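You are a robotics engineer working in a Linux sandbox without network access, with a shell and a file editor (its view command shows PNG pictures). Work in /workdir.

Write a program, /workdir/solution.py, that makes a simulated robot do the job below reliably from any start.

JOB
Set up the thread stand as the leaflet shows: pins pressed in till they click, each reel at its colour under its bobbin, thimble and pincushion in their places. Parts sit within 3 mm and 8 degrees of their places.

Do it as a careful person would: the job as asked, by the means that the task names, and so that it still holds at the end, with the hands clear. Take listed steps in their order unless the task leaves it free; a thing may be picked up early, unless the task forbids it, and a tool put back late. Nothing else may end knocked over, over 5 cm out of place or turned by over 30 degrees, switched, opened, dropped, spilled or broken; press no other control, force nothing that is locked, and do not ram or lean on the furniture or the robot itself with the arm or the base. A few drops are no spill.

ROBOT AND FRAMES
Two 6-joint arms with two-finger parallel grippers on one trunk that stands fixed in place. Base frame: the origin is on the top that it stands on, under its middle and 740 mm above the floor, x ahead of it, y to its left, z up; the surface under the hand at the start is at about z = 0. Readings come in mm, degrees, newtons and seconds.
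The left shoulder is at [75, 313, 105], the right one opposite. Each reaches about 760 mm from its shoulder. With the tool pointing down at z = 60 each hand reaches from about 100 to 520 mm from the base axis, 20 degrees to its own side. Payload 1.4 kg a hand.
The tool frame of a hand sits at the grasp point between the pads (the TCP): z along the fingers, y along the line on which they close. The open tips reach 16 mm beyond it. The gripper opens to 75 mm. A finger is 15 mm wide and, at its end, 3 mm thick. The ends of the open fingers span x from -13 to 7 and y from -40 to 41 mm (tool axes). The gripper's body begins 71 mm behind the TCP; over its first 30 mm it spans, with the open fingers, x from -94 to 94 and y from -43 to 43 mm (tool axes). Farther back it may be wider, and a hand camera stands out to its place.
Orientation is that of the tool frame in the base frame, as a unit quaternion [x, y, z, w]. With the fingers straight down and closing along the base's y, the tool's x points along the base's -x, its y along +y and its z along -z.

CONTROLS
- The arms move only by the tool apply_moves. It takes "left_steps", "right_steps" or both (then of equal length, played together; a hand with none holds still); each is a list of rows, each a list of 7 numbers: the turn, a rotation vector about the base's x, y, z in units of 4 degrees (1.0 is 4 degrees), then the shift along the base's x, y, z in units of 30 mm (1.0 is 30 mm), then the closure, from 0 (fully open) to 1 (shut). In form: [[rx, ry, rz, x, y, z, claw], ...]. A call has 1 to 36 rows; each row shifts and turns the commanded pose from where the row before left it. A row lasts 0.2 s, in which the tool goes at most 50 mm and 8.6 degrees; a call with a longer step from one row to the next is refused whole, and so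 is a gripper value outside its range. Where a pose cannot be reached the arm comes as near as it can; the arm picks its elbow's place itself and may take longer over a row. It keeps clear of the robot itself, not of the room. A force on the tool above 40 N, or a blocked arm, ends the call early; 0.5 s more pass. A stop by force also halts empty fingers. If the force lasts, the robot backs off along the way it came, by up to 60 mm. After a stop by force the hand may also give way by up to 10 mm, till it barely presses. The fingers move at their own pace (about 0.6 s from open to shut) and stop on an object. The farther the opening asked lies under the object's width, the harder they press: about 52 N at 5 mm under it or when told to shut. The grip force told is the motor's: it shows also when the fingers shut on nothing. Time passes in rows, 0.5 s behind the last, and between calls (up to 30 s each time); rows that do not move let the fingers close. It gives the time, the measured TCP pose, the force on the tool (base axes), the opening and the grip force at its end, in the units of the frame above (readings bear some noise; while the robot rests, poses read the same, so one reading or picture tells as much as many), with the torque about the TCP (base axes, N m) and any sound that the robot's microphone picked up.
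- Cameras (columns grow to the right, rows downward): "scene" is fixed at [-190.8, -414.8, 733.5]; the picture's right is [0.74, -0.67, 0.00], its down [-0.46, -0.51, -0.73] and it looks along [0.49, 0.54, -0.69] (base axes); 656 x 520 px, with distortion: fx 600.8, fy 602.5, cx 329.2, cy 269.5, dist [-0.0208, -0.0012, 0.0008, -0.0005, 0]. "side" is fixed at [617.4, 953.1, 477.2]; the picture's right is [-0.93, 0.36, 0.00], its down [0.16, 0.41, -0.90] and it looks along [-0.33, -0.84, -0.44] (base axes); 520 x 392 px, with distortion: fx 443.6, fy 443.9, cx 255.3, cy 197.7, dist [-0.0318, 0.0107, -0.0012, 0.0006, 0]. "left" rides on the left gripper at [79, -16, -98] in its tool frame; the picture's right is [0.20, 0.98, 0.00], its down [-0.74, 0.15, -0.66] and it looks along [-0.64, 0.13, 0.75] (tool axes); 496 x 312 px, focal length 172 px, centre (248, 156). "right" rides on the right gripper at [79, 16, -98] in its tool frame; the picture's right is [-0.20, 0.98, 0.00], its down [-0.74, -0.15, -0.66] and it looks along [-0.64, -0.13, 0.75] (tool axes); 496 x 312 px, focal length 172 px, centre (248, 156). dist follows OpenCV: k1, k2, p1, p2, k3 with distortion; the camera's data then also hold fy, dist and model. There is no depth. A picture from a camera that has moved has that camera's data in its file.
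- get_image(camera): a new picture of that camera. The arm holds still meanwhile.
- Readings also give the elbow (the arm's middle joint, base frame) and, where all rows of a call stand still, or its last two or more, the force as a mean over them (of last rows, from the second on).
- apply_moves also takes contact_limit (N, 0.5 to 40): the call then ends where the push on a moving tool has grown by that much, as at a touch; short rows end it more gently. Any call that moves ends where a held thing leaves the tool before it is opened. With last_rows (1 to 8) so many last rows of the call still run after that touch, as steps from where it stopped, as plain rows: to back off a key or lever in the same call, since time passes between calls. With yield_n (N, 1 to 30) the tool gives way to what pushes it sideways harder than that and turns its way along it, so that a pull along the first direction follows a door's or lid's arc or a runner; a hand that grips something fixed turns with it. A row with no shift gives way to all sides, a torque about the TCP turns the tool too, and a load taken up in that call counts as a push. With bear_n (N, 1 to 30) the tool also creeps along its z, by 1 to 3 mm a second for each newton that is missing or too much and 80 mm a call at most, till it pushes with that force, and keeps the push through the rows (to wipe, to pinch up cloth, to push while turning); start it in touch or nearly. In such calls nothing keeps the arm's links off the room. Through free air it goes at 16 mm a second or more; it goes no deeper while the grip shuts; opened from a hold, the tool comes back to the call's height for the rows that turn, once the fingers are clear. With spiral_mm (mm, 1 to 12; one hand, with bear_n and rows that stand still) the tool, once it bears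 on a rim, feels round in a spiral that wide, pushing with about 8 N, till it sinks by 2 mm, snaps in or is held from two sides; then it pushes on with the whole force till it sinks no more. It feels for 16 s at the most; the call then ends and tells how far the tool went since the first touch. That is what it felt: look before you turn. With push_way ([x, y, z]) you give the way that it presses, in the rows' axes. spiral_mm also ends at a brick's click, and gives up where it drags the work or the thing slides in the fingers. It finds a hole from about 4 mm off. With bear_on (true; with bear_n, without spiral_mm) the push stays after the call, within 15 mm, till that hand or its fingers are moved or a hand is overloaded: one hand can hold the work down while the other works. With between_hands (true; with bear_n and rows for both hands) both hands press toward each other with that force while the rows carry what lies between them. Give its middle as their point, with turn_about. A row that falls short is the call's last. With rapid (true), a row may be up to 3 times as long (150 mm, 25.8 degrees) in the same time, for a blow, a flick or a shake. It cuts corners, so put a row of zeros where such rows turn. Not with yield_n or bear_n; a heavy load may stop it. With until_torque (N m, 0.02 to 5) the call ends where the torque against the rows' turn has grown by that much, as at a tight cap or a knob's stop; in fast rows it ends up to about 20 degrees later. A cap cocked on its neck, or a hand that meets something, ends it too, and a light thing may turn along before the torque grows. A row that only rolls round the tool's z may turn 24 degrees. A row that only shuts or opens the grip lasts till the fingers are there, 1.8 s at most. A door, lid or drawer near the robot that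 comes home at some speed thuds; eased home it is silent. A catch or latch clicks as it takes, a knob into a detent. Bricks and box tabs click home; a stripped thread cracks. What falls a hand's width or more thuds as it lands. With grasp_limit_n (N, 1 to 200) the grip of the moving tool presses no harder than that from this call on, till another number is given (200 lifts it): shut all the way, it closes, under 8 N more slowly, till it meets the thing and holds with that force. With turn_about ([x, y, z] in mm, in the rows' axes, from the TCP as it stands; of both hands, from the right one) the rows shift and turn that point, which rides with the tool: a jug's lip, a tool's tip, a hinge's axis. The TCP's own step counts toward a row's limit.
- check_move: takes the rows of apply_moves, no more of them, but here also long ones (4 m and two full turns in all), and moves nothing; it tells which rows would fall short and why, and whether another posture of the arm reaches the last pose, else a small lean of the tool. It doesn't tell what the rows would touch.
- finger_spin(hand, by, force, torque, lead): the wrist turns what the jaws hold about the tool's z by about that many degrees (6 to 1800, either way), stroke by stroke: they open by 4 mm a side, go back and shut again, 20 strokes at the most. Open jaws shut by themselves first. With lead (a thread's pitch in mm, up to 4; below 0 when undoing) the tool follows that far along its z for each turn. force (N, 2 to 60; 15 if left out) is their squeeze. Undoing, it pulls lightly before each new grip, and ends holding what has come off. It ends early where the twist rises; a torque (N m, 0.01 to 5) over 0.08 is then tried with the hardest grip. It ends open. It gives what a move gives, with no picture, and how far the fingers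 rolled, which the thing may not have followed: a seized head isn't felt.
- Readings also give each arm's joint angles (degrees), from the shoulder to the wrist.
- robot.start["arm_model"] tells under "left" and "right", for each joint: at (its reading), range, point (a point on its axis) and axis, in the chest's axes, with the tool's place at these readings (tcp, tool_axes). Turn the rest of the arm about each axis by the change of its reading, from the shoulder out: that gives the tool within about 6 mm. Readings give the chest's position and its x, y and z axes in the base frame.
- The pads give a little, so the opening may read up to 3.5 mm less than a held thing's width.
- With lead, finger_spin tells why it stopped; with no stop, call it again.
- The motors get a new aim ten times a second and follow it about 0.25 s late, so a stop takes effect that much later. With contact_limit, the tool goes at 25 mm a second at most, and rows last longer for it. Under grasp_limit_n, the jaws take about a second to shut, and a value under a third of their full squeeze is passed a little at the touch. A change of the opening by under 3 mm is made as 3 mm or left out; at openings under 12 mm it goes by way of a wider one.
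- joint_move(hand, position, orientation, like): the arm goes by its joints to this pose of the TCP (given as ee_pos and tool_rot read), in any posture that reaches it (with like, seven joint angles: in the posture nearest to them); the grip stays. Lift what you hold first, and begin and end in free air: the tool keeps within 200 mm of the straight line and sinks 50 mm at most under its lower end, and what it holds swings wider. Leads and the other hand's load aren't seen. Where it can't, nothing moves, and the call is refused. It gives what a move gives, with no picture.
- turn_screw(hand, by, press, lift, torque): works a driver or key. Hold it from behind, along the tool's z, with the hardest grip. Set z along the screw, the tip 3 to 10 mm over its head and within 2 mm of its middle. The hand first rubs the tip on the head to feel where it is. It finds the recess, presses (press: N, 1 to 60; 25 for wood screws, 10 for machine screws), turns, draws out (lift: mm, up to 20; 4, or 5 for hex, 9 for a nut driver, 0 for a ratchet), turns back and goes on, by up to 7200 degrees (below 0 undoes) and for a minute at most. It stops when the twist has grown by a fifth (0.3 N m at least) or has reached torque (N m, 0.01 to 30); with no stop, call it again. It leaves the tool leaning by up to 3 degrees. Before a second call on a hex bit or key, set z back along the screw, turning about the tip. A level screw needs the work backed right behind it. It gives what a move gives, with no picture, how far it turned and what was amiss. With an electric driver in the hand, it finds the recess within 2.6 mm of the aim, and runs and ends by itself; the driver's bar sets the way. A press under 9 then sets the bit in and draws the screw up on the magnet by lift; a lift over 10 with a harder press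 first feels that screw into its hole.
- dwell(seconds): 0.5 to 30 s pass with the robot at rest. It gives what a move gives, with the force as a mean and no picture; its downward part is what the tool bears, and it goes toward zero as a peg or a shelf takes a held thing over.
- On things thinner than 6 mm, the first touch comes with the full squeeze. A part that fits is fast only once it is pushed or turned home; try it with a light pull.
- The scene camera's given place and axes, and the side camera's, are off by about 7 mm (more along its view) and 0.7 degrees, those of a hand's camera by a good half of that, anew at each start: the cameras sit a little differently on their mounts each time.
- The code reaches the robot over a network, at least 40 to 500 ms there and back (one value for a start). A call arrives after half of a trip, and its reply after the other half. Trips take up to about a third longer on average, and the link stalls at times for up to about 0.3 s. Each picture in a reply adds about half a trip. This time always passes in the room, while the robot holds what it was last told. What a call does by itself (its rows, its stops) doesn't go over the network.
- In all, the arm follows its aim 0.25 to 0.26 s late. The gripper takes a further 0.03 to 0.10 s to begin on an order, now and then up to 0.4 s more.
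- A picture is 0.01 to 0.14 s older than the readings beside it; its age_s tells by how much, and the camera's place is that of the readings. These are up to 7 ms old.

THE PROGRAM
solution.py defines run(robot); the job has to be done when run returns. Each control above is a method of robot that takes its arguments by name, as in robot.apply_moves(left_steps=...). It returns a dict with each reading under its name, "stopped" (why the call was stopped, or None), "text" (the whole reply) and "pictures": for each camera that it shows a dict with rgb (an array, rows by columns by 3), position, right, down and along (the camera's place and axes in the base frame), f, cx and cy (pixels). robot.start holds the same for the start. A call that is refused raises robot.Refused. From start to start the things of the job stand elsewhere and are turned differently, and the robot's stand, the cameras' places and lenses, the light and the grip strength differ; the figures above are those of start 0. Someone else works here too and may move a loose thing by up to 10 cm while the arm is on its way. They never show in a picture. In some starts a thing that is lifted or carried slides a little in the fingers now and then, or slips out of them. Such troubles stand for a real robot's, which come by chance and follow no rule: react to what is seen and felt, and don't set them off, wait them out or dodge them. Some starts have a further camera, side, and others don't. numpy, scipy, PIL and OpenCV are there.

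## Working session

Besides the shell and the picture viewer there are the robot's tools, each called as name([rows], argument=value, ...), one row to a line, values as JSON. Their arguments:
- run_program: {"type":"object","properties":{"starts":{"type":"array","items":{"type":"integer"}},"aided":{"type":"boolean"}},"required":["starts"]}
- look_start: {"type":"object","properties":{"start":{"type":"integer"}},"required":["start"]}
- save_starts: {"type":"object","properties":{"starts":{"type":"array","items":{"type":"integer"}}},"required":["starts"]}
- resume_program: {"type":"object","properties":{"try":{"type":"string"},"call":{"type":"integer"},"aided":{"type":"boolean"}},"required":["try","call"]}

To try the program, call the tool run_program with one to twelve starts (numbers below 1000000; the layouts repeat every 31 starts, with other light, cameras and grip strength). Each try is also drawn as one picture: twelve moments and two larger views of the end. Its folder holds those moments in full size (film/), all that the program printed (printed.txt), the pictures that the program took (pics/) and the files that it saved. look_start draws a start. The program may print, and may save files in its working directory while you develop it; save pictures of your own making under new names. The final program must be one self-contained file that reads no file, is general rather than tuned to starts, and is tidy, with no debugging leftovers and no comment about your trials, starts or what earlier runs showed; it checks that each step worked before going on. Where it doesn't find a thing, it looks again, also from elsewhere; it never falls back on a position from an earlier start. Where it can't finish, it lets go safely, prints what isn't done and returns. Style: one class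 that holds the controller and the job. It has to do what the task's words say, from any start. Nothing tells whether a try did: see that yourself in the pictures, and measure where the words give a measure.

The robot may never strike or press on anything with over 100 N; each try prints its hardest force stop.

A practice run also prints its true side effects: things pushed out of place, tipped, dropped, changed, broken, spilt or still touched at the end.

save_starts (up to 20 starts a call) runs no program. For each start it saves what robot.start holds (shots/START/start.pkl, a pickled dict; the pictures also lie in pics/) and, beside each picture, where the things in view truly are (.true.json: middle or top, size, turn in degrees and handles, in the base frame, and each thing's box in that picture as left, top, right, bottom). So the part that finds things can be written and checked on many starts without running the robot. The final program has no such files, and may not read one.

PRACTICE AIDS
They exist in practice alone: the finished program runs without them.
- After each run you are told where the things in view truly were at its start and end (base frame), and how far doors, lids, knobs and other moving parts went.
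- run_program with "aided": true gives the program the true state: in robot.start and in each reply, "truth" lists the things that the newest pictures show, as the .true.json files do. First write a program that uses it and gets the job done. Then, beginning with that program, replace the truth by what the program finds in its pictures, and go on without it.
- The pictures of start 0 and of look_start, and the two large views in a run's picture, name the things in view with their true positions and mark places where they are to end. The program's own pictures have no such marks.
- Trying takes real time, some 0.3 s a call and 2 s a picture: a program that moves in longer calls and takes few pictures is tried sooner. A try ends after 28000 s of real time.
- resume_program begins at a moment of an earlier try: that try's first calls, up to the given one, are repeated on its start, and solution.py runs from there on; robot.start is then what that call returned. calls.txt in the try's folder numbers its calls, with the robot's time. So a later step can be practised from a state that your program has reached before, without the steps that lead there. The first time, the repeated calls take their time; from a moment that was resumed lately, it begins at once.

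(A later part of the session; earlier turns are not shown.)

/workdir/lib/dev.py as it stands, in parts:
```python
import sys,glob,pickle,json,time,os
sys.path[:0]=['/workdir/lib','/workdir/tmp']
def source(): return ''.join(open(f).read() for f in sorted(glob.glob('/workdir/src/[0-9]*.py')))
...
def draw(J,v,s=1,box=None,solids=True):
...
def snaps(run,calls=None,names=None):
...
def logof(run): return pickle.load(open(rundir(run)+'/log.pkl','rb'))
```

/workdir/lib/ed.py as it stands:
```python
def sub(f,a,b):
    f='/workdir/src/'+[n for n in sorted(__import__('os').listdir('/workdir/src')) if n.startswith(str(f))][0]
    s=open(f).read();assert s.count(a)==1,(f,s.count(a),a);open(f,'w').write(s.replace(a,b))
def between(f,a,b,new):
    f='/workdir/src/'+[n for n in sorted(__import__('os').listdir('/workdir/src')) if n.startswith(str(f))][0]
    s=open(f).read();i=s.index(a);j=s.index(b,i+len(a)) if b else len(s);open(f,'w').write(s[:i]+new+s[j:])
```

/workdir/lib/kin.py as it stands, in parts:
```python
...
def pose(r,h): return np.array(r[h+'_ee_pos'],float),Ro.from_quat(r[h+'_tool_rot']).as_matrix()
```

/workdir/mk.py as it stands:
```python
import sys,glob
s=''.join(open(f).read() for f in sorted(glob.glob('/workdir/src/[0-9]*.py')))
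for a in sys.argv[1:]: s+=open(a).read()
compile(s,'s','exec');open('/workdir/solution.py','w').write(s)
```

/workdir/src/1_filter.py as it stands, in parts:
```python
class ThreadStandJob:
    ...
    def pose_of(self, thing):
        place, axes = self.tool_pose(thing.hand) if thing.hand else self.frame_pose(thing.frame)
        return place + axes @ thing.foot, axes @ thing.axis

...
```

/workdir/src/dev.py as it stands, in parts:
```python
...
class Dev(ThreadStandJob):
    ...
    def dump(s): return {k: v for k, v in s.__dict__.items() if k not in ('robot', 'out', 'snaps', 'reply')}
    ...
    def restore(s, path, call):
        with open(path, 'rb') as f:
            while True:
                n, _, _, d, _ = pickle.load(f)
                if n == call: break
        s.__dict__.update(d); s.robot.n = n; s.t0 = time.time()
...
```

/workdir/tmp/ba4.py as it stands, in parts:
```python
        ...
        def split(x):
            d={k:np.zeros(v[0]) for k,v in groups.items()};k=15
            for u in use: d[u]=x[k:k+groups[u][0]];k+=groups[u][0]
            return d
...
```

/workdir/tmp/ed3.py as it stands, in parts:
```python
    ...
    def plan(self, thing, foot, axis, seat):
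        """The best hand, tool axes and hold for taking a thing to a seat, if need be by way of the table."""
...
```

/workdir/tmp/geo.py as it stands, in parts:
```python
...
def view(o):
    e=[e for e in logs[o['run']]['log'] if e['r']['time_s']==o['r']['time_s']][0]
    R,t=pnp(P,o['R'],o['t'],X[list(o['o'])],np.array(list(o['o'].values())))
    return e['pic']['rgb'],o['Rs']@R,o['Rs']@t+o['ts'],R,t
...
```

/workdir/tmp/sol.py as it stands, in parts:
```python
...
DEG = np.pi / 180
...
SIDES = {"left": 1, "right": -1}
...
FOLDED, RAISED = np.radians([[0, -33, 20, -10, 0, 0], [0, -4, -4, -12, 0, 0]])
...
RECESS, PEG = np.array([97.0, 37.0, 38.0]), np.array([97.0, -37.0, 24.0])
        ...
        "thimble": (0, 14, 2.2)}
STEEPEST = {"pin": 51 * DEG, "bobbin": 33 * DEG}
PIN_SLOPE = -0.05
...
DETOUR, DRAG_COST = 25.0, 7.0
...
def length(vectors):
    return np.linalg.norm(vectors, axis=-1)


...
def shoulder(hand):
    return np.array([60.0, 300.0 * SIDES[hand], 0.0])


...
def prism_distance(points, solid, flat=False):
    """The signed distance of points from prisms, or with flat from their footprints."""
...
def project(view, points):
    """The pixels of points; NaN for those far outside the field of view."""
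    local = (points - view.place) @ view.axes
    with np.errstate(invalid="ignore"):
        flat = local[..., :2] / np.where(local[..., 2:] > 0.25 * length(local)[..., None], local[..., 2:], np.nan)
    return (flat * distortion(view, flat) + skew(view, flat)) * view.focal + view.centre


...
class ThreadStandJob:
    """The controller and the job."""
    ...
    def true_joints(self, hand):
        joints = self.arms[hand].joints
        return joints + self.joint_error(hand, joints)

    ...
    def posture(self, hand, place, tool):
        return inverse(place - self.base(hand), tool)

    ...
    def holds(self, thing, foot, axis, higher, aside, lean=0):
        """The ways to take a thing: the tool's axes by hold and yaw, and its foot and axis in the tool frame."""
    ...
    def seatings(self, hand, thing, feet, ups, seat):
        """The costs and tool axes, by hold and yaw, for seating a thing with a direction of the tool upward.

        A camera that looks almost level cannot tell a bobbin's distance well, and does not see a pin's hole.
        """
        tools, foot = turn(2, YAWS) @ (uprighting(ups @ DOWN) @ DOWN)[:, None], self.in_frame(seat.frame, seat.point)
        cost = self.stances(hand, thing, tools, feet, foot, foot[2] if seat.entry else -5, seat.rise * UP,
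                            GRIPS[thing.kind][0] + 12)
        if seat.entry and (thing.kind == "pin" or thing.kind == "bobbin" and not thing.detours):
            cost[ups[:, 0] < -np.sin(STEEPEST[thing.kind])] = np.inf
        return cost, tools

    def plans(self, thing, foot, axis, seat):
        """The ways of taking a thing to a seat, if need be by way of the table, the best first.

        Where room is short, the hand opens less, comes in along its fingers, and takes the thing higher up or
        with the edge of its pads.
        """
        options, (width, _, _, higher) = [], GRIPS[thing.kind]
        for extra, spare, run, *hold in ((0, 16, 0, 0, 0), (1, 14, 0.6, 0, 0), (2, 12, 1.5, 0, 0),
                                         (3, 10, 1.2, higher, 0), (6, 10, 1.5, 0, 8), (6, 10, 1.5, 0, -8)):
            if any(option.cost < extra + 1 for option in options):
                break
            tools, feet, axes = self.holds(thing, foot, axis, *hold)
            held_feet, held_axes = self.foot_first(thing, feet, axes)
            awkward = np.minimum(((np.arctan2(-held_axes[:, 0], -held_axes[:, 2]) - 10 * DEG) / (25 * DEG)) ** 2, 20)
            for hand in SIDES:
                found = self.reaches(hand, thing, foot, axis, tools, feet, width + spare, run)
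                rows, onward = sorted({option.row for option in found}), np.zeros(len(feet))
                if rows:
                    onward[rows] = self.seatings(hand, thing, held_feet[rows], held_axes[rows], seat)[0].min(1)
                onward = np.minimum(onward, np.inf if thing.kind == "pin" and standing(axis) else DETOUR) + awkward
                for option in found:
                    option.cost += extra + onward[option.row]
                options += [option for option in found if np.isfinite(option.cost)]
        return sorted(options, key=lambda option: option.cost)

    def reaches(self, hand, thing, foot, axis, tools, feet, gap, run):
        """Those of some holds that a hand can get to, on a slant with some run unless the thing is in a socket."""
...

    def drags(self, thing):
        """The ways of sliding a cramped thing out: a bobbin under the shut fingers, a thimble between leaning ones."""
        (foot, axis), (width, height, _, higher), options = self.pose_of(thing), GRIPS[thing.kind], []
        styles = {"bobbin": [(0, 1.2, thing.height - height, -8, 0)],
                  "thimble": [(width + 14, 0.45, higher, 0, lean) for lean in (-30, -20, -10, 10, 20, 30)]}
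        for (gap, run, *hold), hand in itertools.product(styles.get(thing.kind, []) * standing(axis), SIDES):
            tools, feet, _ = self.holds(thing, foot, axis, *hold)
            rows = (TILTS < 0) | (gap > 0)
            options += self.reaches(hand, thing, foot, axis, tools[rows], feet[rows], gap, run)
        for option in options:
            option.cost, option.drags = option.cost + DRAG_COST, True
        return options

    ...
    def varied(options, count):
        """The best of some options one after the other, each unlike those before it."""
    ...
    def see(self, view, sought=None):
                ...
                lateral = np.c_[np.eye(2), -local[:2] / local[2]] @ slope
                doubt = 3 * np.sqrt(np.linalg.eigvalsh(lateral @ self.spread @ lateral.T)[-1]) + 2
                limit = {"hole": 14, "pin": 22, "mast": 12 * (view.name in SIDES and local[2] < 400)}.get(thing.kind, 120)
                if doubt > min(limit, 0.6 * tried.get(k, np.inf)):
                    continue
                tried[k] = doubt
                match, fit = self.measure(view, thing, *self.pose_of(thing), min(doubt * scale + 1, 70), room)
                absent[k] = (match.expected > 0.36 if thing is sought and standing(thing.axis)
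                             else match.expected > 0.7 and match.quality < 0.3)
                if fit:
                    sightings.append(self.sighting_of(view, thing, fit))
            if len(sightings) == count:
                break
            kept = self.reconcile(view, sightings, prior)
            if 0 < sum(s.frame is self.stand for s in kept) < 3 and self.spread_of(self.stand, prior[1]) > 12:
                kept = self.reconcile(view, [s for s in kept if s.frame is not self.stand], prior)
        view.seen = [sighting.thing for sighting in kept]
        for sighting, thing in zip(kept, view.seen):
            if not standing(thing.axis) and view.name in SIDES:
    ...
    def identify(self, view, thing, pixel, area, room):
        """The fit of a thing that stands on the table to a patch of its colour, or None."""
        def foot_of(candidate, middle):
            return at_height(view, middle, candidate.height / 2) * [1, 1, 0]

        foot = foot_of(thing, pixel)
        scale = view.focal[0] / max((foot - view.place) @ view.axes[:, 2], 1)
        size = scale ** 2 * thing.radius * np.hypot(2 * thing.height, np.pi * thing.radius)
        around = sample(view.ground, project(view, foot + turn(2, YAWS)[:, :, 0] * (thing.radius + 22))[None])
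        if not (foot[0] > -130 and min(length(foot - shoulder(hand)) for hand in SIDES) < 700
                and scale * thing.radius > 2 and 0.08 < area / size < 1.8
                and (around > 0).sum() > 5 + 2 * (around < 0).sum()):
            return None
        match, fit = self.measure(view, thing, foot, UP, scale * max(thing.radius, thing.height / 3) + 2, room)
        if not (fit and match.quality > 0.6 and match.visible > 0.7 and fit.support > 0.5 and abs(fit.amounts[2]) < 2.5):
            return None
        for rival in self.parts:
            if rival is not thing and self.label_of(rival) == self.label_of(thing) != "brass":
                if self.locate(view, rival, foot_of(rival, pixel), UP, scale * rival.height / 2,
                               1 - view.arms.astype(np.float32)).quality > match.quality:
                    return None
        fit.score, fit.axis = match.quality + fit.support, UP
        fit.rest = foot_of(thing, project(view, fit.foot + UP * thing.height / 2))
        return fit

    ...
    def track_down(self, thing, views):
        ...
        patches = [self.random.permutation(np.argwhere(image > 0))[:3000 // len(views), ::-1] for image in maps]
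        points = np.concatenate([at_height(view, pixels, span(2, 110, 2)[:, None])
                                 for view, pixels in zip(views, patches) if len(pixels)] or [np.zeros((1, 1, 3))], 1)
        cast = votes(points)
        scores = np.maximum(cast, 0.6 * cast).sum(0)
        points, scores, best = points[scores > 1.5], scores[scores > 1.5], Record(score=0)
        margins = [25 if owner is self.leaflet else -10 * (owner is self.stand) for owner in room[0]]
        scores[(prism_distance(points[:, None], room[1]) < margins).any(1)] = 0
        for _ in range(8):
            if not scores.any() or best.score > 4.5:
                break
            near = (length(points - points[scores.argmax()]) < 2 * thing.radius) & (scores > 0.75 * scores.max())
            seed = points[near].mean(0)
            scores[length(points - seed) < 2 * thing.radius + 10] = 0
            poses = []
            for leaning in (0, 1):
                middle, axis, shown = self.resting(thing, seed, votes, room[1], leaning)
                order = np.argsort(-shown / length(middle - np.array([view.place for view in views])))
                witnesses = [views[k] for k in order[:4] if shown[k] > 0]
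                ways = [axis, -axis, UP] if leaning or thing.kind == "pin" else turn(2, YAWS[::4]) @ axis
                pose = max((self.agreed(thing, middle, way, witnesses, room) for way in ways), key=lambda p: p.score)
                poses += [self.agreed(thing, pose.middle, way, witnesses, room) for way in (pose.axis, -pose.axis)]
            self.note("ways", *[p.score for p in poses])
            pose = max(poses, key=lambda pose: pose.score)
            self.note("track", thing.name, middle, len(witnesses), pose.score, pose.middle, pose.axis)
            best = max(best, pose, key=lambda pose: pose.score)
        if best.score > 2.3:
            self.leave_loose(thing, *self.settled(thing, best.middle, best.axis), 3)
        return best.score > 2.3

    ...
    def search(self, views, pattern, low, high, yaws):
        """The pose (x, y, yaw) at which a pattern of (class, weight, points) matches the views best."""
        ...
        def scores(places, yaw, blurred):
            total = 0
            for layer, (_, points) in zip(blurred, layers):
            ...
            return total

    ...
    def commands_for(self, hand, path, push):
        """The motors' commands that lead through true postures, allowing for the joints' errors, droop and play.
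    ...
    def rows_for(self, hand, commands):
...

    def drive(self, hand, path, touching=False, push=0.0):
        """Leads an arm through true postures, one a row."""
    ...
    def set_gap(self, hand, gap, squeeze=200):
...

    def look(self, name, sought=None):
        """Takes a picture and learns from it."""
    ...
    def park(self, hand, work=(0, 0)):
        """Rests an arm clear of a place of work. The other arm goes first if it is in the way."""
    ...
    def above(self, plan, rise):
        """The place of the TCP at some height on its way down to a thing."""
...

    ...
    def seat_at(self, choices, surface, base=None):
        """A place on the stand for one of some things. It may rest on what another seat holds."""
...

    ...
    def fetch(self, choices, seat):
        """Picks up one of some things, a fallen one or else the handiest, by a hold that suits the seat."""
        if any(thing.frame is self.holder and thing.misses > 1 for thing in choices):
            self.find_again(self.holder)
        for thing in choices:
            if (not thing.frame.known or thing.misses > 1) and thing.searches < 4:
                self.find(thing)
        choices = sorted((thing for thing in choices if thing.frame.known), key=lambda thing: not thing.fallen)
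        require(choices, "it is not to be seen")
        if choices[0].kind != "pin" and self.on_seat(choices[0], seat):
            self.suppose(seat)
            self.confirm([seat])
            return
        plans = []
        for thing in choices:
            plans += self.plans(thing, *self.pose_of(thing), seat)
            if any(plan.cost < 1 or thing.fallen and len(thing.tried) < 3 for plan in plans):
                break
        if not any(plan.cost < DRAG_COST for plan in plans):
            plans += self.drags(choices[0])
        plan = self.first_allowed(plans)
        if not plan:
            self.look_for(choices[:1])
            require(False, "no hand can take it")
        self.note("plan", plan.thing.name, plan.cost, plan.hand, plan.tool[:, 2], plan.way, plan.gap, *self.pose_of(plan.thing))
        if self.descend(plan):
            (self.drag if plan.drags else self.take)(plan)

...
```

View /workdir/tmp/a.png

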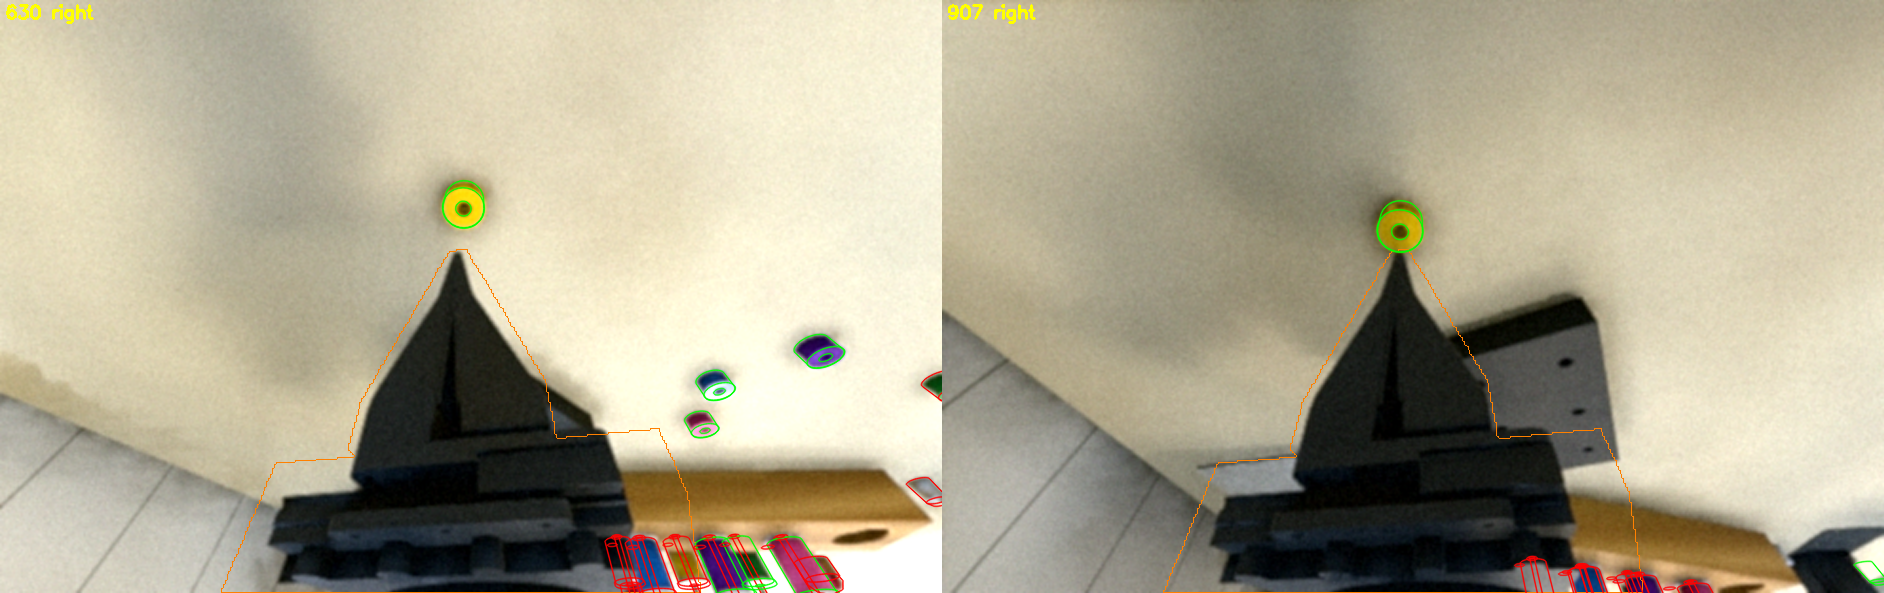

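```bash
cd /workdir && cat > tmp/q2.py <<'E'
import sys;sys.path[:0]=['/workdir/lib']
from dev import *
P=np.array([127,255,11.]);ims=[]
for J,name,pic in snaps('036_180',range(943,1013)):
    v=J.look(name);px=project(v,P)
    if np.isfinite(px).all() and (np.abs(px-v.size/2)<v.size/2).all():
        x,y=px.astype(int);im=np.pad(draw(J,v,2,solids=True),((100,100),(100,100),(0,0)))[2*y:2*y+200,2*x:2*x+200].copy()
        cv2.putText(im,f'{J.n} {name} {length(P-v.place):.0f} {J.thimble in v.seen}',(3,14),0,.45,(255,0,0),1);ims.append(im)
ims+=[0*ims[0]]*(-len(ims)%8)
cv2.imwrite('tmp/a.png',np.concatenate([np.concatenate(ims[k:k+8],1) for k in range(0,len(ims),8)])[...,::-1])
E
python tmp/q2.py; sed -n '/    def view_of/,/    def outline/p' src/3_vision.py
```

```text
    def view_of(self, name, picture):
        """A picture with its camera's data, white-balanced on the table."""
        view = Record(name=name, focal=np.array([picture["f"], picture.get("fy", picture["f"])]),
                      centre=np.array([picture["cx"], picture["cy"]]) - 0.5,
                      lens=np.array(picture.get("dist", np.zeros(5))), maps={},
                      told=(picture["position"], np.stack([picture[k] for k in ("right", "down", "along")], 1)),
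                      joints=self.arms[name].joints if name in SIDES else None)
        self.aim(view)
        image = picture["rgb"].astype(np.float32)
        tables = self.gains.setdefault(name, [])
        if len(tables) < 7:
            colours = sample(image, project(view, grid(span(40, 460, 12), span(-600, 600, 12), [0]))[None])[0]
            colours = colours[(colours.max(1) > 90) & (colours.min(1) > 0.6 * colours.max(1))]
            tables.append(np.median(colours, 0) if len(colours) > 30 else TABLE_COLOUR)
        view.image = image * (TABLE_COLOUR / np.median(tables, 0)).astype(np.float32)
        view.size = np.array(image.shape[1::-1])
        self.mask_arms(view)
        return view

    def mask_arms(self, view):
        """Marks the pixels that the arms cover. The camera's own fingers are kept apart."""
        view.arms, view.fingers = np.zeros(view.image.shape[:2], np.uint8), {}
        corners = unit(grid([-1, 0, 1], [-1, 0, 1], [-1, 0, 1]))
        for hand, arm in self.arms.items():
            place, tool = self.tool_pose(hand)
            parts = [project(view, place + part[::3] @ tool.T) for part in self.hand_parts(hand, arm.gap)]
            balls = self.arm_balls(self.true_joints(hand), self.base(hand))[:-1]
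            if hand == view.name:
                for side in (1, -1):
                    edge = project(view, place + finger(arm.gap, side) @ tool.T)
                    view.fingers[side] = paint(np.zeros_like(view.arms), edge, margin=1)
                parts, balls = parts[2:3], balls[:5]
            for pixels in parts:
                paint(view.arms, pixels, margin=0 if hand == view.name else 5)
            for ball in balls:
                paint(view.arms, project(view, ball[:3] + corners * ball[3]), margin=3)

    def class_map(self, view, label):
        """One where a pixel belongs to a colour class, minus one elsewhere."""
        if not view.maps:
            view.maps["hsv"] = cv2.split(cv2.cvtColor(view.image / 255, cv2.COLOR_RGB2HSV))
        if label not in view.maps:
            hue, saturation, value = view.maps["hsv"]
            blueness = (view.image[..., 2] - view.image[..., 0]) / (255 * value + 5)
            if label in HUES:
                low, high, least = HUES[label]
                inside = ((hue - low) % 360 < high - low) & (saturation > least) & (value > 0.12)
            elif label == "brass":
                yellow = cv2.GaussianBlur(view.image @ [-0.55, 1, -0.45] / (view.image.sum(-1) + 100), (0, 0), 0.6)
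                around = cv2.medianBlur(np.clip(1000 * yellow + 50, 0, 255).astype(np.uint8), 25)
                inside = (1000 * yellow + 50 > around + 11.0) & (np.abs(hue - 47) < 15)
            elif label in ("white", "steel"):
                inside = (blueness > -0.105) & (saturation < 0.3) & (value > (0.5 if label == "white" else 0.2))
            elif label == "table":
                inside = (blueness < -0.09) & (saturation < 0.36) & (value > 0.3)
            elif label in ("dull", "odd"):
                inside = (np.maximum(self.class_map(view, "table"), self.class_map(view, "wood")) > 0) ^ (label == "odd")
            elif label == "glint":
                spots = cv2.morphologyEx(self.class_map(view, "odd"), cv2.MORPH_OPEN, np.ones((2, 2)))
                inside = cv2.dilate(spots, np.ones((5, 5))) > 0
            elif label == "dark":
                inside = (value < 0.42) & (blueness > -0.3)
            else:
                inside = value < 0.68 * cv2.blur(value, (15, 15))
            view.maps[label] = np.where(inside, 1, -1).astype(np.float32)
        return view.maps[label]

    def clear_of(self, view, thing, foot, axis, owners, solids):
        """One where nothing is expected between the camera and a thing, zero elsewhere."""
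        hidden, middle = view.arms.copy(), foot + axis * thing.height / 2
        if view.fingers:
            place, tool = view.tool
            gap, local, eye = self.arms[view.name].gap, (middle - place) @ tool, (view.place - place) @ tool
            for side, mask in view.fingers.items():
                if max(side * local[1], side * eye[1]) > gap / 2 - 1:
                    hidden |= mask
            load = self.arms[view.name].load
            if load and load is not thing:
                for _, _, pixels in self.outline(view, load, *self.pose_of(load)):
                    paint(hidden, pixels, margin=3)
        steps = span(0.02, 1.4, 0.02)
        line = view.place + steps[:, None] * (middle - view.place)
        apart = prism_distance(line[:, None], solids, flat=True)
        near = prism_distance(line[:, None], solids).min(0) < thing.height / 2 + thing.radius + 12
        inside = apart[np.searchsorted(steps, 0.995)] < 0
        ahead = (steps[apart.argmin(0)] < 0.99) & (solids[:, 7] > min(foot[2], middle[2]) + 2)
        for k in np.flatnonzero(near & np.where(inside, solids[:, 6] > middle[2], ahead)):
            if owners[k] is not thing:
                paint(hidden, project(view, prism_corners(solids[k])), margin=1)
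        return (1 - hidden).astype(np.float32)

    @staticmethod
    def outline(view, thing, foot, axis):
```

View /workdir/tmp/a.png

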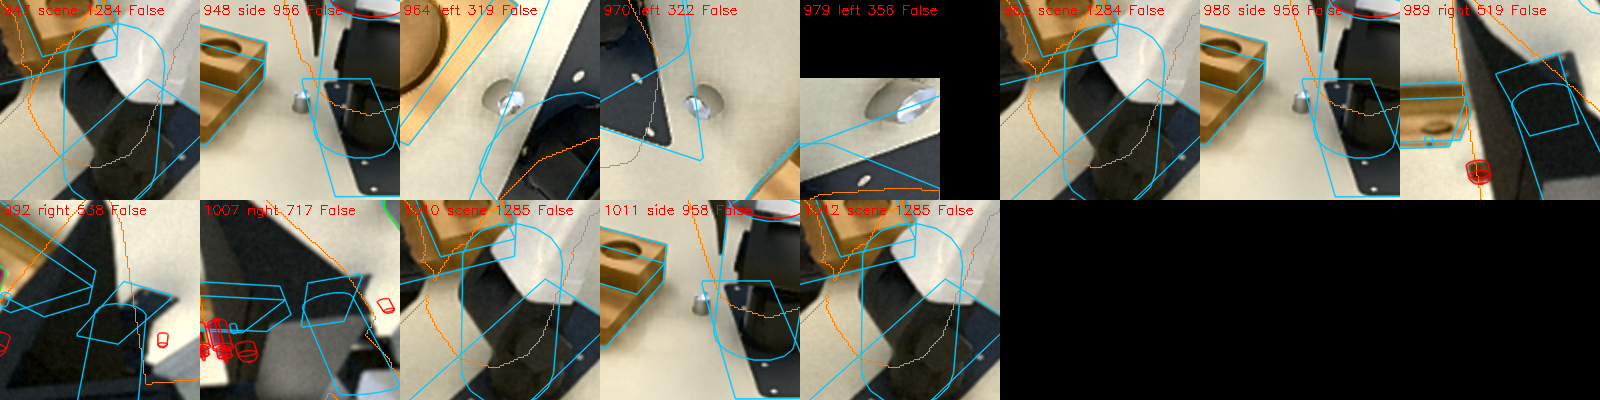

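```bash
cd /workdir && PYTHONPATH=lib python - <<'E'
from ed import *
sub(3,'''                             else match.expected > 0.7 and match.quality < 0.3)
''','''                             else match.expected > 0.7 and match.quality < 0.3
                             and view.focal[0] * max(thing.radius, 6) > 4.5 * length(local))
''')
sub(3,'''        if not (foot[0] > -130 and min(length(foot - shoulder(hand)) for hand in SIDES) < 700
''','''        moved = length(foot - self.pose_of(thing)[0]) if thing.frame.known and thing.sightings > 1 else 0
        if not (foot[0] > -130 and min(length(foot - shoulder(hand)) for hand in SIDES) < 700 and moved < 140
''')
sub(3,'''            best = max(best, pose, key=lambda pose: pose.score)
''','''            if pose.score > best.score and not (prism_distance(pose.middle, room[1][solid]) < 0).any():
                best = pose
''')
sub(3,'''        for _ in range(8):
            if not scores.any() or best.score''','''        solid = [owner in self.parts and owner.kind != "pin" and not owner.misses for owner in room[0]]
        for _ in range(8):
            if not scores.any() or best.score''')
sub(2,'''                    option.cost += extra + onward[option.row]
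''','''                    option.onward = onward[option.row]
                    option.cost += extra + option.onward
''')
sub(2,'''    def drags(self, thing):''','''    def drags(self, thing, cost):''')
sub(2,'''option.cost + DRAG_COST, True''','''option.cost + cost, True''')
sub(5,'''        if not any(plan.cost < DRAG_COST for plan in plans):
            plans += self.drags(choices[0])
''','''        cramped = min((plan.onward for plan in plans), default=0) + DRAG_COST
        if not any(plan.cost < cramped for plan in plans):
            plans += self.drags(choices[0], cramped)
''')
E
sed -n '/    def add_thing/,/    def frame_pose/p' src/1_filter.py; grep barred runs/036_start118/notes.txt | tail -60 | sed 's/degrees.*//; s/the arm would meet//' | cut -c1-100 | head -56 | paste - - | column -t -s$'\t'; grep -n "thimble" runs/036_start149/notes.txt | cut -c1-150
```

```text
    def add_thing(self, kind, colour=None, frame=None, foot=(0, 0, 0), name=None):
        """A round thing: the middle of its foot and its axis, in a frame or in the hand that holds it."""
        own = self.add_frame() if kind in GRIPS else None
        return Record(name=name or f"{colour or 'the'} {kind}", kind=kind, colour=colour, own=own,
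                      frame=frame or own, foot=np.array(foot, float), axis=UP, hand=None, done=False,
                      radius=SIZES[kind][0], height=SIZES[kind][1], sightings=0, misses=0, tried=[], fallen=False,
                      detours=0, searches=0)

    def frame_pose(self, frame):
375:#852 plan the thimble 14.16 right [-0.47  0.61 -0.64] [ 0.73 -0.95  1.  ] 28 [127.79 253.98   0.  ] [0. 0. 1.]
420:#965 placed the thimble True 0
421:#971 plan the thimble 0.09 left [ 0.04 -0.17 -0.98] [0. 0. 1.] 34 [185.93 -13.56   0.  ] [0. 0. 1.]
435:#998 placed the thimble True 0
436:#998 confirm the thimble False [0.39 0.56 0.  ] 1.28
456:#1036 confirm the thimble False [1.   0.25 0.  ] 1.09Traceback (most recent call last):
  File "<stdin>", line 24, in <module>
  File "/workdir/lib/ed.py", line 3, in sub
    s=open(f).read();assert s.count(a)==1,(f,s.count(a),a);open(f,'w').write(s.replace(a,b))
                            ^^^^^^^^^^^^^
AssertionError: ('/workdir/src/5_job.py', 0, '        if not any(plan.cost < DRAG_COST for plan in plans):\n            plans += self.drags(choices[0])\n')
bash: column: command not found
```

```bash
cd /workdir && PYTHONPATH=lib python - <<'E'
from ed import *
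sub(6,'''        if not any(plan.cost < DRAG_COST for plan in plans):
            plans += self.drags(choices[0])
''','''        cramped = min((plan.onward for plan in plans), default=0) + DRAG_COST
        if not any(plan.cost < cramped for plan in plans):
            plans += self.drags(choices[0], cramped)
''')
E
grep barred runs/036_start118/notes.txt | tail -58 | sed 's/degrees.*//; s/the arm would meet//; s/barred//' | cut -c1-100 | head -56 | paste - - ; sed -n 375,420p runs/036_start149/notes.txt | cut -c1-130 | grep -v load
```

```text
#1450  right 31 (row 27:  the other arm; short by 10.0 mm and 0.0 	#1451  right 32 (row 26:  the robot's body; short by 6.0 mm and 0.0 
#1452  right 28 (row 24:  the robot's body; short by 7.0 mm and 0.0 	#1453  right 30 (row 25:  the other arm; short by 4.0 mm and 0.0 
#1454  right 29 (row 25:  the robot's body; short by 3.0 mm and 0.0 	#1455  right 29 (row 25:  the other arm; short by 9.0 mm and 0.0 
#1456  right 29 (row 24:  the other arm; short by 15.0 mm and 0.0 	#1457  right 29 (row 25:  the robot's body; short by 7.0 mm and 0.0 
#1458  right 29 (row 25:  the other arm; short by 4.0 mm and 0.0 	#1459  right 29 (row 25:  the other arm; short by 7.0 mm and 0.0 
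#1460  right 30 (row 26:  the other arm; short by 10.0 mm and 0.0 	#1461  right 29 (row 26:  the robot's body; short by 9.0 mm and 0.0 
#1462  right 29 (row 25:  the other arm; short by 13.0 mm and 1.0 	#1472  right 29 (row 24:  the other arm; short by 14.0 mm and 0.0 
#1473  right 30 (row 25:  the robot's body; short by 6.0 mm and 0.0 	#1474  right 30 (row 26:  the other arm; short by 13.0 mm and 0.0 
#1475  right 30 (row 24:  the robot's body; short by 6.0 mm and 0.0 	#1476  right 28 (row 22:  the other arm; short by 11.0 mm and 0.0 
#1477  right 29 (row 25:  the other arm; short by 12.0 mm and 0.0 	#1478  right 31 (row 25:  the robot's body; short by 9.0 mm and 0.0 
#1479  right 28 (row 24:  the other arm; short by 8.0 mm and 0.0 	#1480  right 28 (row 23:  the robot's body; short by 12.0 mm and 0.0 
#1481  right 30 (row 26:  the other arm; short by 10.0 mm and 1.0 	#1482  right 31 (row 26:  the robot's body; short by 14.0 mm and 0.0 
#1483  right 30 (row 26:  the other arm; short by 12.0 mm and 0.0 	#1484  right 29 (row 24:  the other arm; short by 16.0 mm and 0.0 
#1485  right 30 (row 25:  the robot's body; short by 6.0 mm and 0.0 	#1486  right 30 (row 26:  the other arm; short by 13.0 mm and 0.0 
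#1487  right 30 (row 24:  the robot's body; short by 6.0 mm and 0.0 	#1488  right 28 (row 24:  the robot's body; short by 13.0 mm and 0.0 
#1489  right 29 (row 25:  the other arm; short by 12.0 mm and 0.0 	#1490  right 31 (row 25:  the robot's body; short by 9.0 mm and 0.0 
#1491  right 29 (row 25:  the other arm; short by 12.0 mm and 0.0 	#1492  right 28 (row 23:  the robot's body; short by 12.0 mm and 0.0 
#1493  right 30 (row 26:  the other arm; short by 10.0 mm and 1.0 	#1494  right 31 (row 26:  the robot's body; short by 14.0 mm and 0.0 
#1495  right 30 (row 26:  the other arm; short by 12.0 mm and 0.0 	#1496  right 29 (row 24:  the robot's body; short by 12.0 mm and 0.0 
#1497  right 28 (row 22:  the other arm; short by 8.0 mm and 0.0 	#1498  right 30 (row 25:  the other arm; short by 7.0 mm and 0.0 
#1499  right 32 (row 27:  the robot's body; short by 9.0 mm and 0.0 	#1500  right 29 (row 26:  the robot's body; short by 11.0 mm and 0.0 
#1501  right 30 (row 24:  the robot's body; short by 6.0 mm and 0.0 	#1502  right 29 (row 25:  the other arm; short by 12.0 mm and 0.0 
#1503  right 31 (row 25:  the other arm; short by 12.0 mm and 0.0 	#1504  right 31 (row 27:  the other arm; short by 9.0 mm and 0.0 
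#1505  right 32 (row 26:  the robot's body; short by 6.0 mm and 0.0 	#1506  right 28 (row 23:  the robot's body; short by 3.0 mm and 0.0 
#1507  right 30 (row 25:  the other arm; short by 3.0 mm and 0.0 	#1508  right 29 (row 25:  the robot's body; short by 4.0 mm and 0.0 
#1509  right 29 (row 25:  the other arm; short by 9.0 mm and 0.0 	#1510  right 30 (row 24:  the other arm; short by 4.0 mm and 0.0 
#1511  right 28 (row 24:  the robot's body; short by 12.0 mm and 1.0 	#1512  right 29 (row 25:  the other arm; short by 4.0 mm and 0.0 
#1513  right 29 (row 25:  the other arm; short by 7.0 mm and 0.0 	#1514  right 30 (row 26:  the other arm; short by 10.0 mm and 0.0 
#852 plan the thimble 14.16 right [-0.47  0.61 -0.64] [ 0.73 -0.95  1.  ] 28 [127.79 253.98   0.  ] [0. 0. 1.]
#855 take 23.00 0 [ 0.53  0.84 -0.16]
#857 take 0 0 [-0.34 -0.99 -0.33]
#858 shut 15.50
#860 stance 0.05 [-0.17 -0.62 -0.76] [ 0.2   0.74 -0.64]
#868 hover [0. 0. 0.] [ 0.23  0.52 16.77] [-0.04  0.   57.3 ] 2
#869 dab [ 0.58  4.77 15.18] [0.4, 0.4, 2.4]
#878 hover [0. 0. 0.] [-0.84 -3.46 14.75] [-0.25  1.23 57.28] 2
#885 hover [0. 0. 0.] [ 0.81 -0.27 18.04] [ 0.24 -0.28 57.29] 2
#886 dab [ 3.35  0.94 15.24] [0.2, 2.5, 1.9]
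#891 hover [-0.4 -0.4  0. ] [-1.3  -0.59 17.01] [ 0.34  0.01 57.29] 2
#892 dab [-1.54  2.32 14.6 ] [-1.0, 0.1, 1.1]
#895 hover [ 0.  -0.8  0. ] [ 0.41 -1.05 16.3 ] [-0.06 -0.22 57.3 ] 2
#896 dab [-0.62 -1.   13.36] [-1.4, -1.1, 3.5]
#904 hover [0.4 0.4 0. ] [ 0.68  0.29 16.51] [ 0.14  0.28 57.29] 3
#905 dab [ 2.3   6.07 14.84] [0.2, 0.9, 2.0]
#914 hover [0.4 0.4 0. ] [ 0.58  0.34 18.33] [ 0.71 -0.13 57.29] 4
#915 dab [ 2.28  2.64 15.66] [0.3, 0.7, 2.1]
#921 hover [ 0.  -0.8  0. ] [-0.37 -1.4  16.98] [ 0.06  0.17 57.3 ] 2
#922 dab [-0.7  -0.91 12.87] [-0.4, -0.5, 1.2]
#926 hover [-1.2 -3.6  0. ] [-1.1  -3.81 18.02] [ 0.69 -0.04 57.29] 2
#927 dab [-1.01 -2.11 11.5 ] [0.2, -1.3, 1.3]
#933 hover [0.8 0.4 0. ] [ 1.36  0.66 18.55] [-0.55 -0.02 57.29] 3
#934 dab [ 3.01  5.78 14.63] [-0.7, 0.3, 2.8]
#943 hover [0.8 0.4 0. ] [ 0.85 -1.38 16.94] [ 0.66  0.5  57.29] 3
#947 hover [0.8 0.4 0. ] [ 0.78  0.36 17.85] [-0.22  0.2  57.3 ] 2
#948 dab [ 0.29  3.32 14.8 ] [0.7, 0.4, 1.2]
#949 TROUBLE it does not go in None snap
#950 stance 1.71 [-0.45 -0.45 -0.77] [ 0.54  0.54 -0.64]
#950 stance 0.58 [ 0.08 -0.63 -0.77] [-0.1   0.76 -0.64]
#965 placed the thimble True 0
```

```bash
cd /workdir && PYTHONPATH=lib python - <<'E'
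from ed import *
sub(0,'''"bobbin": 33 * DEG}''','''"bobbin": 33 * DEG, "thimble": 38 * DEG}''')
sub(2,'''(thing.kind == "pin" or thing.kind == "bobbin" and not thing.detours):''','''(thing.kind == "pin" or thing.kind in STEEPEST and not thing.detours):''')
sub(2,'''cannot tell a bobbin's distance well, and does not see a pin's hole.''','''cannot tell distances well, and does not see a pin's hole.''')
E
grep -n "confirm pink bobbin" runs/036_start118/notes.txt | head -1; cat > tmp/x_l25.py <<'E'
def main(s):
    s.restore('/workdir/runs/036_start118/snaps.pkl',CALL);t=s.thimble;s.look('right')
    seat=s.seat_at([t],PEG);foot,axis=s.pose_of(t);print(foot,np.round(s.state[s.arms['right'].slot][:6]/DEG,1) if hasattr(s.arms['right'],'slot') else '')
    s.park('right')
    for swing in (75,110,140):
        goal=RAISED+[swing*DEG,0,0,0,0,0]
        s.drive('left',np.linspace(s.true_joints('left'),goal,30)[1:]);s.parking=lambda hand,work=(0,0),g=goal,p=ThreadStandJob.parking: g if hand=='left' else p(s,hand,work)
        for gap,higher in ((28,5),(24,8)):
            s.set_gap('right',gap);opts=[]
            for lean in (0,-15,15,-30,30):
                for aside in (0,8):
                    tools,feet,_=s.holds(t,foot,axis,higher,aside,lean)
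                    o=s.reaches('right',t,foot,axis,tools,feet,gap,1.2 if lean==0 else .45)
                    for p in o: p.tag=(lean,aside)
                    opts+=o
            res=[]
            for p in s.varied(opts,30):
                places=[s.above(p,r) for r in (120,80,40,28,18,8,0)]
                post=s.posture('right',np.array(places),p.tool)
                if not np.isfinite(post).all(): post=post[2:]
                mid=s.true_joints('right');path=np.r_[np.linspace(mid,post[0]-[.3,.15,0,0,0,0],8)[1:],post]
                c=s.commands_for('right',path,0)[0];c=np.r_[c[:-8][::-(len(c)//24+1)][::-1],c[-8:]]
                a=s.robot.check_move(right_steps=s.rows_for('right',c))['text'];m=re.search(r'\(row (\d+): the arm would meet the (\w+).*?short by ([\d.]+)',a)
                res.append(f"{p.cost:.0f}{p.tag}".replace(' ','')+('OK' if 'short' not in a else f"{m[2][0]}{len(c)-int(m[1])}:{float(m[3]):.0f}" if m else '?'))
            print(swing,gap,len(opts),*res)
Dev.main=main
E
python - <<'E'
import re
n=[l for l in open('/workdir/runs/036_start118/notes.txt') if 'placed pink bobbin' in l][0].split()[0][1:]
open('/workdir/tmp/x_l25.py','a').write(f'CALL={n}\n');print(n)
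E
python mk.py src/dev.py tmp/x_l25.py; grep -n "^75[0-9] \|^74[0-9] " runs/036_start118/calls.txt | cut -c1-60 | head -20
```

```text
314:#754 confirm pink bobbin False [ 0.15 -0.11  0.  ] 1.24
754
740:740 1337.5 s apply_moves
741:741 1337.7 s get_image
742:742 1338.5 s check_move
743:743 1343.8 s apply_moves
744:744 1344.0 s get_image
745:745 1346.4 s apply_moves
746:746 1346.6 s get_image
747:747 1348.5 s apply_moves
748:748 1350.4 s apply_moves
749:749 1350.7 s get_image
750:750 1352.2 s apply_moves
751:751 1352.5 s get_image
752:752 1354.2 s apply_moves
753:753 1356.3 s apply_moves
754:754 1356.5 s get_image
755:755 1368.3 s check_move
756:756 1375.2 s apply_moves
757:757 1376.7 s apply_moves
758:758 1377.3 s check_move
759:759 1377.8 s check_move
```

resume_program(try="036_118", call=754, aided=true)

```text
refused: try: one of 034_start119, 034_start120, 034_start123, 034_start122, 034_start121, 034_start116, 034_start114, 034_start117, 034_start115, 036_start149, 036_start118, 036_start180
```

resume_program(try="036_start118", call=754, aided=true)

```text
start 118: the program crashed; ended at 1448 s after 190 calls; force stops 0; side effects: none; picture: runs/037_start118/film.png
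truly, at the start (base frame, mm): thread stand middle [312.0, 190.0, 24.0], turned 150.0 degrees; red cotton reel middle [349.0, 470.0, 21.0], turned -118.0 degrees; red wound bobbin middle [129.0, -157.0, 6.0], turned -20.0 degrees; yellow cotton reel middle [297.0, 485.0, 21.0], turned -99.0 degrees; yellow wound bobbin middle [273.0, -236.0, 6.0], turned -85.0 degrees; green cotton reel middle [444.0, 522.0, 21.0], turned 96.0 degrees; green wound bobbin middle [127.0, 63.0, 6.0], turned -71.0 degrees; blue cotton reel middle [195.0, 361.0, 21.0], turned -172.0 degrees; blue wound bobbin middle [266.0, -29.0, 6.0], turned 37.0 degrees; purple cotton reel middle [403.0, 412.0, 21.0], turned -131.0 degrees; purple wound bobbin middle [202.0, -29.0, 6.0], turned -160.0 degrees; pink cotton reel middle [274.0, 609.0, 21.0], turned -6.0 degrees; pink wound bobbin middle [286.0, 19.0, 6.0], turned -134.0 degrees; steel thimble middle [127.0, 255.0, 11.0], turned -95.0 degrees; red pincushion middle [234.0, 480.0, 19.0], turned -56.0 degrees; brass reel pin middle [384.0, -54.0, 48.0], turned -77.0 degrees
truly, at the end (base frame, mm): thread stand middle [312.0, 190.0, 24.0], turned 150.0 degrees; red cotton reel middle [420.0, 167.0, 47.0], turned -129.0 degrees; red wound bobbin middle [419.0, 167.0, 74.0], turned 72.0 degrees; yellow cotton reel middle [364.0, 199.0, 47.0], turned -115.0 degrees; yellow wound bobbin middle [364.0, 199.0, 74.0], turned -71.0 degrees; green cotton reel middle [308.0, 232.0, 47.0], turned 88.0 degrees; green wound bobbin middle [307.0, 232.0, 74.0], turned -14.0 degrees; blue cotton reel middle [382.0, 101.0, 71.0], turned 97.0 degrees; blue wound bobbin middle [383.0, 102.0, 98.0], turned 67.0 degrees; purple cotton reel middle [328.0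, 135.0, 71.0], turned 176.0 degrees; purple wound bobbin middle [327.0, 135.0, 98.0], turned -130.0 degrees; pink cotton reel middle [271.0, 168.0, 71.0], turned 125.0 degrees; pink wound bobbin middle [270.0, 168.0, 98.0], turned -119.0 degrees; steel thimble middle [127.0, 255.0, 11.0], turned -95.0 degrees; red pincushion middle [234.0, 480.0, 19.0], turned -56.0 degrees; brass reel pin middle [420.0, 166.0, 50.0], turned -45.0 degrees
24 218 2(15,8)r1:13 2(30,8)OK 3(30,0)r2:10 4(0,0)OK 3(30,0)r1:12 3(30,0)OK 6(30,0)r4:17 7(-30,0)r2:7 2(15,0)r2:8 6(-15,8)r2:12 4(30,8)r1:6 4(15,0)r2:7 7(30,8)r4:6 2(30,0)r0:6 8(-30,0)r3:12 8(-30,0)r1:13 8(30,0)r3:16 9(30,0)OK 11(0,0)r2:4 5(0,8)OK 11(15,0)o1:10 3(30,0)OK 7(15,8)r2:10 9(-15,0)r2:8 6(30,8)r4:14 4(30,8)r1:11 10(-30,8)r3:7 2(15,8)r2:7 8(30,0)r3:12 6(30,0)OK
110 28 132 4(15,0)r2:8 4(30,8)r0:8 6(30,8)r4:18 5(30,8)r3:8 7(0,8)OK 5(30,0)r1:6 7(-15,0)r3:14 4(15,0)r4:6 11(-30,0)r2:14 8(15,8)r1:7 8(30,0)r3:15 7(30,8)r2:4 8(-15,0)r4:6 8(30,0)r4:21 9(30,8)r4:4 9(30,0)OK 12(-30,0)r2:10 7(-15,0)r3:7 8(15,8)r2:11 8(0,0)OK 12(30,0)OK 14(-30,0)r4:6 12(15,8)r3:7 7(15,0)r2:8 8(30,0)r4:21 9(30,8)r4:8 11(-30,0)r2:6 9(15,8)r1:4 5(30,0)r0:8 7(30,0)r2:6
110 24 218 2(15,8)r1:13 2(30,8)OK 3(30,0)r2:10 4(0,0)OK 3(30,0)r1:12 3(30,0)OK 6(30,0)r4:17 7(-30,0)r2:7 2(15,0)r2:8 6(-15,8)r2:12 4(30,8)r1:7 4(15,0)r2:7 7(30,8)r4:6 2(30,0)r0:6 8(-30,0)r3:12 8(-30,0)r1:13 8(30,0)r3:16 9(30,0)OK 11(0,0)r2:4 10(15,0)r4:12 5(0,8)OK 3(30,0)OK 7(15,8)r2:10 9(-15,0)r2:8 6(30,8)r4:14 4(30,8)r1:11 10(-30,8)r3:7 2(15,8)r2:7 8(30,0)r3:11 6(30,0)OK
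140 28 131 4(15,0)r2:8 4(30,8)r0:8 6(30,8)r4:18 5(30,8)r3:8 7(0,8)OK 5(30,0)r1:6 7(-15,0)r3:14 4(15,0)r4:6 11(-30,0)r2:14 8(15,8)r1:7 8(30,0)r3:15 7(30,8)r2:4 8(-15,0)r4:6 8(30,0)r4:21 9(30,8)r4:4 9(30,0)OK 12(-30,0)r2:10 7(-15,0)r3:7 8(15,8)r2:11 8(0,0)OK 12(30,0)OK 14(-30,0)r4:6 12(15,8)r3:7 7(15,0)r2:8 8(30,0)r4:21 9(30,8)r4:8 11(-30,0)r2:6 9(15,8)r1:4 5(30,0)r0:8 7(30,0)r2:6
140 24 217 2(15,8)r1:13 2(30,8)OK 3(30,0)r2:10 4(0,0)OK 3(30,0)r1:12 3(30,0)OK 6(30,0)r4:17 7(-30,0)r2:7 2(15,0)r2:8 6(-15,8)r2:12 4(30,8)r1:7 4(15,0)r2:7 7(30,8)r4:6 2(30,0)r0:6 8(-30,0)r3:12 8(-30,0)r1:13 8(30,0)r3:16 9(30,0)OK 11(0,0)r2:4 10(15,0)r4:12 5(0,8)OK 3(30,0)OK 7(15,8)r2:10 9(-15,0)r2:8 7(30,8)r4:14 4(30,8)r1:11 10(-30,8)r3:7 2(15,8)r2:7 8(30,0)r3:11 6(30,0)OK
Traceback (most recent call last):
  File "solution.py", line 2245, in run
    def run(robot): Dev(robot).go()
                    ~~~~~~~~~~~~~^^
  File "solution.py", line 2243, in go
    pickle.dump((s.robot.log, s.dump()), open('log.pkl', 'wb')); s.snaps.close()
    ~~~~~~~~~~~^^^^^^^^^^^^^^^^^^^^^^^^^^^^^^^^^^^^^^^^^^^^^^^^
AttributeError: Can't get local object 'main.<locals>.<lambda>'
```

```bash
cd /workdir && cat > tmp/q3.py <<'E'
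import sys;sys.path[:0]=['/workdir/lib']
from dev import *
import re
out=[]
for run in ('036_118','036_180','036_149'):
    log,st=logof(run);cmd={};gap={}
    rep=None
    for n,name,k,r in log:
        if name=='check_move' and 'short' in r['text']:
            hand='left' if 'left_steps' in k else 'right';rows=np.array(k[hand+'_steps'])
            m=re.search(r'\(row (\d+): the arm would meet the (\w+).*?short by ([\d.]+) mm and ([\d.]+)',r['text'])
            if not m or rep is None: continue
            out.append((run,n,hand,rows,int(m[1]),m[2],float(m[3]),float(m[4]),{a:rep[a] for a in rep if a.startswith(hand)}))
        elif 'left_ee_pos' in r: rep=r
print(len(out));print([r['text'] for n,name,k,r in log if name=='check_move' and 'short' in r['text']][-1])
pickle.dump(out,open('tmp/q3.pkl','wb'))
E
python tmp/q3.py; sed -n 1,40p tmp/x_guard3.py | cut -c1-200
```

```text
832
right hand would fall short: row 25, 26, 27, 28 (row 25: the arm would meet the robot's body; short by 12.0 mm and 1.0 degrees; no clear posture reaches the last pose from here; it does with the tool turned by [-12.0, 7.0, 5.0] degrees about the base axes)

def main(s):
    hand = 'left' if s.robot.start['left_ee_pos'][1] > 400 else 'right'
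    s.get_in_step(hand); s.set_gap(hand, 33); arm = s.arms[hand]; out = []; t0 = time.time()
    for bearing in (0, 50):
      for h, tilts in ((2.5, (-15, -25, -35)), (10, (-35, -41)), (25, (-40, -48))):
        for tilt in tilts:
          for rel in (-75, -50, -35, -20, -10, 0, 10, 20, 35, 50, 75):
            b = bearing * SIDES[hand] * DEG; d = np.array([np.cos(b), np.sin(b), 0])
            tool = attitude(b + rel * DEG, tilt * DEG)
            low = min(tool[2] @ [7, 0, 16], tool[2] @ [-13, 0, 16])
            pad = tool @ [-3, 0, 11]
            Rs = np.arange(130, 58, -3.)
            line = [d * r - pad * [1, 1, 0] + (h - low) * UP for r in Rs]
            Q = inverse(np.array(line), tool)
            ok = np.cumprod(np.isfinite(Q).all(1) & (Q > LIMITS[0] + DEG).all(1) & (Q < LIMITS[1] - DEG).all(1)).sum()
            far = inverse(line[0] + 60 * d + 20 * UP, tool)
            if ok < 3 or not np.isfinite(far).all(): out.append((bearing, h, tilt, rel, None)); continue
            far = np.clip(far, LIMITS[0] + 2 * DEG, LIMITS[1] - 2 * DEG)
            path = [*np.linspace(arm.command, far, 7)[1:], (far + Q[0]) / 2, *Q[:ok]]
            text = s.robot.check_move(**{hand + '_steps': s.rows_for(hand, path)})['text']
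            out.append((bearing, h, tilt, rel, (Rs[:ok], np.array(line) + shoulder(hand), tool, text)))
    pickle.dump((hand, out), open('guard.pkl', 'wb')); print(len(out), time.time() - t0)
Dev.main = main
```

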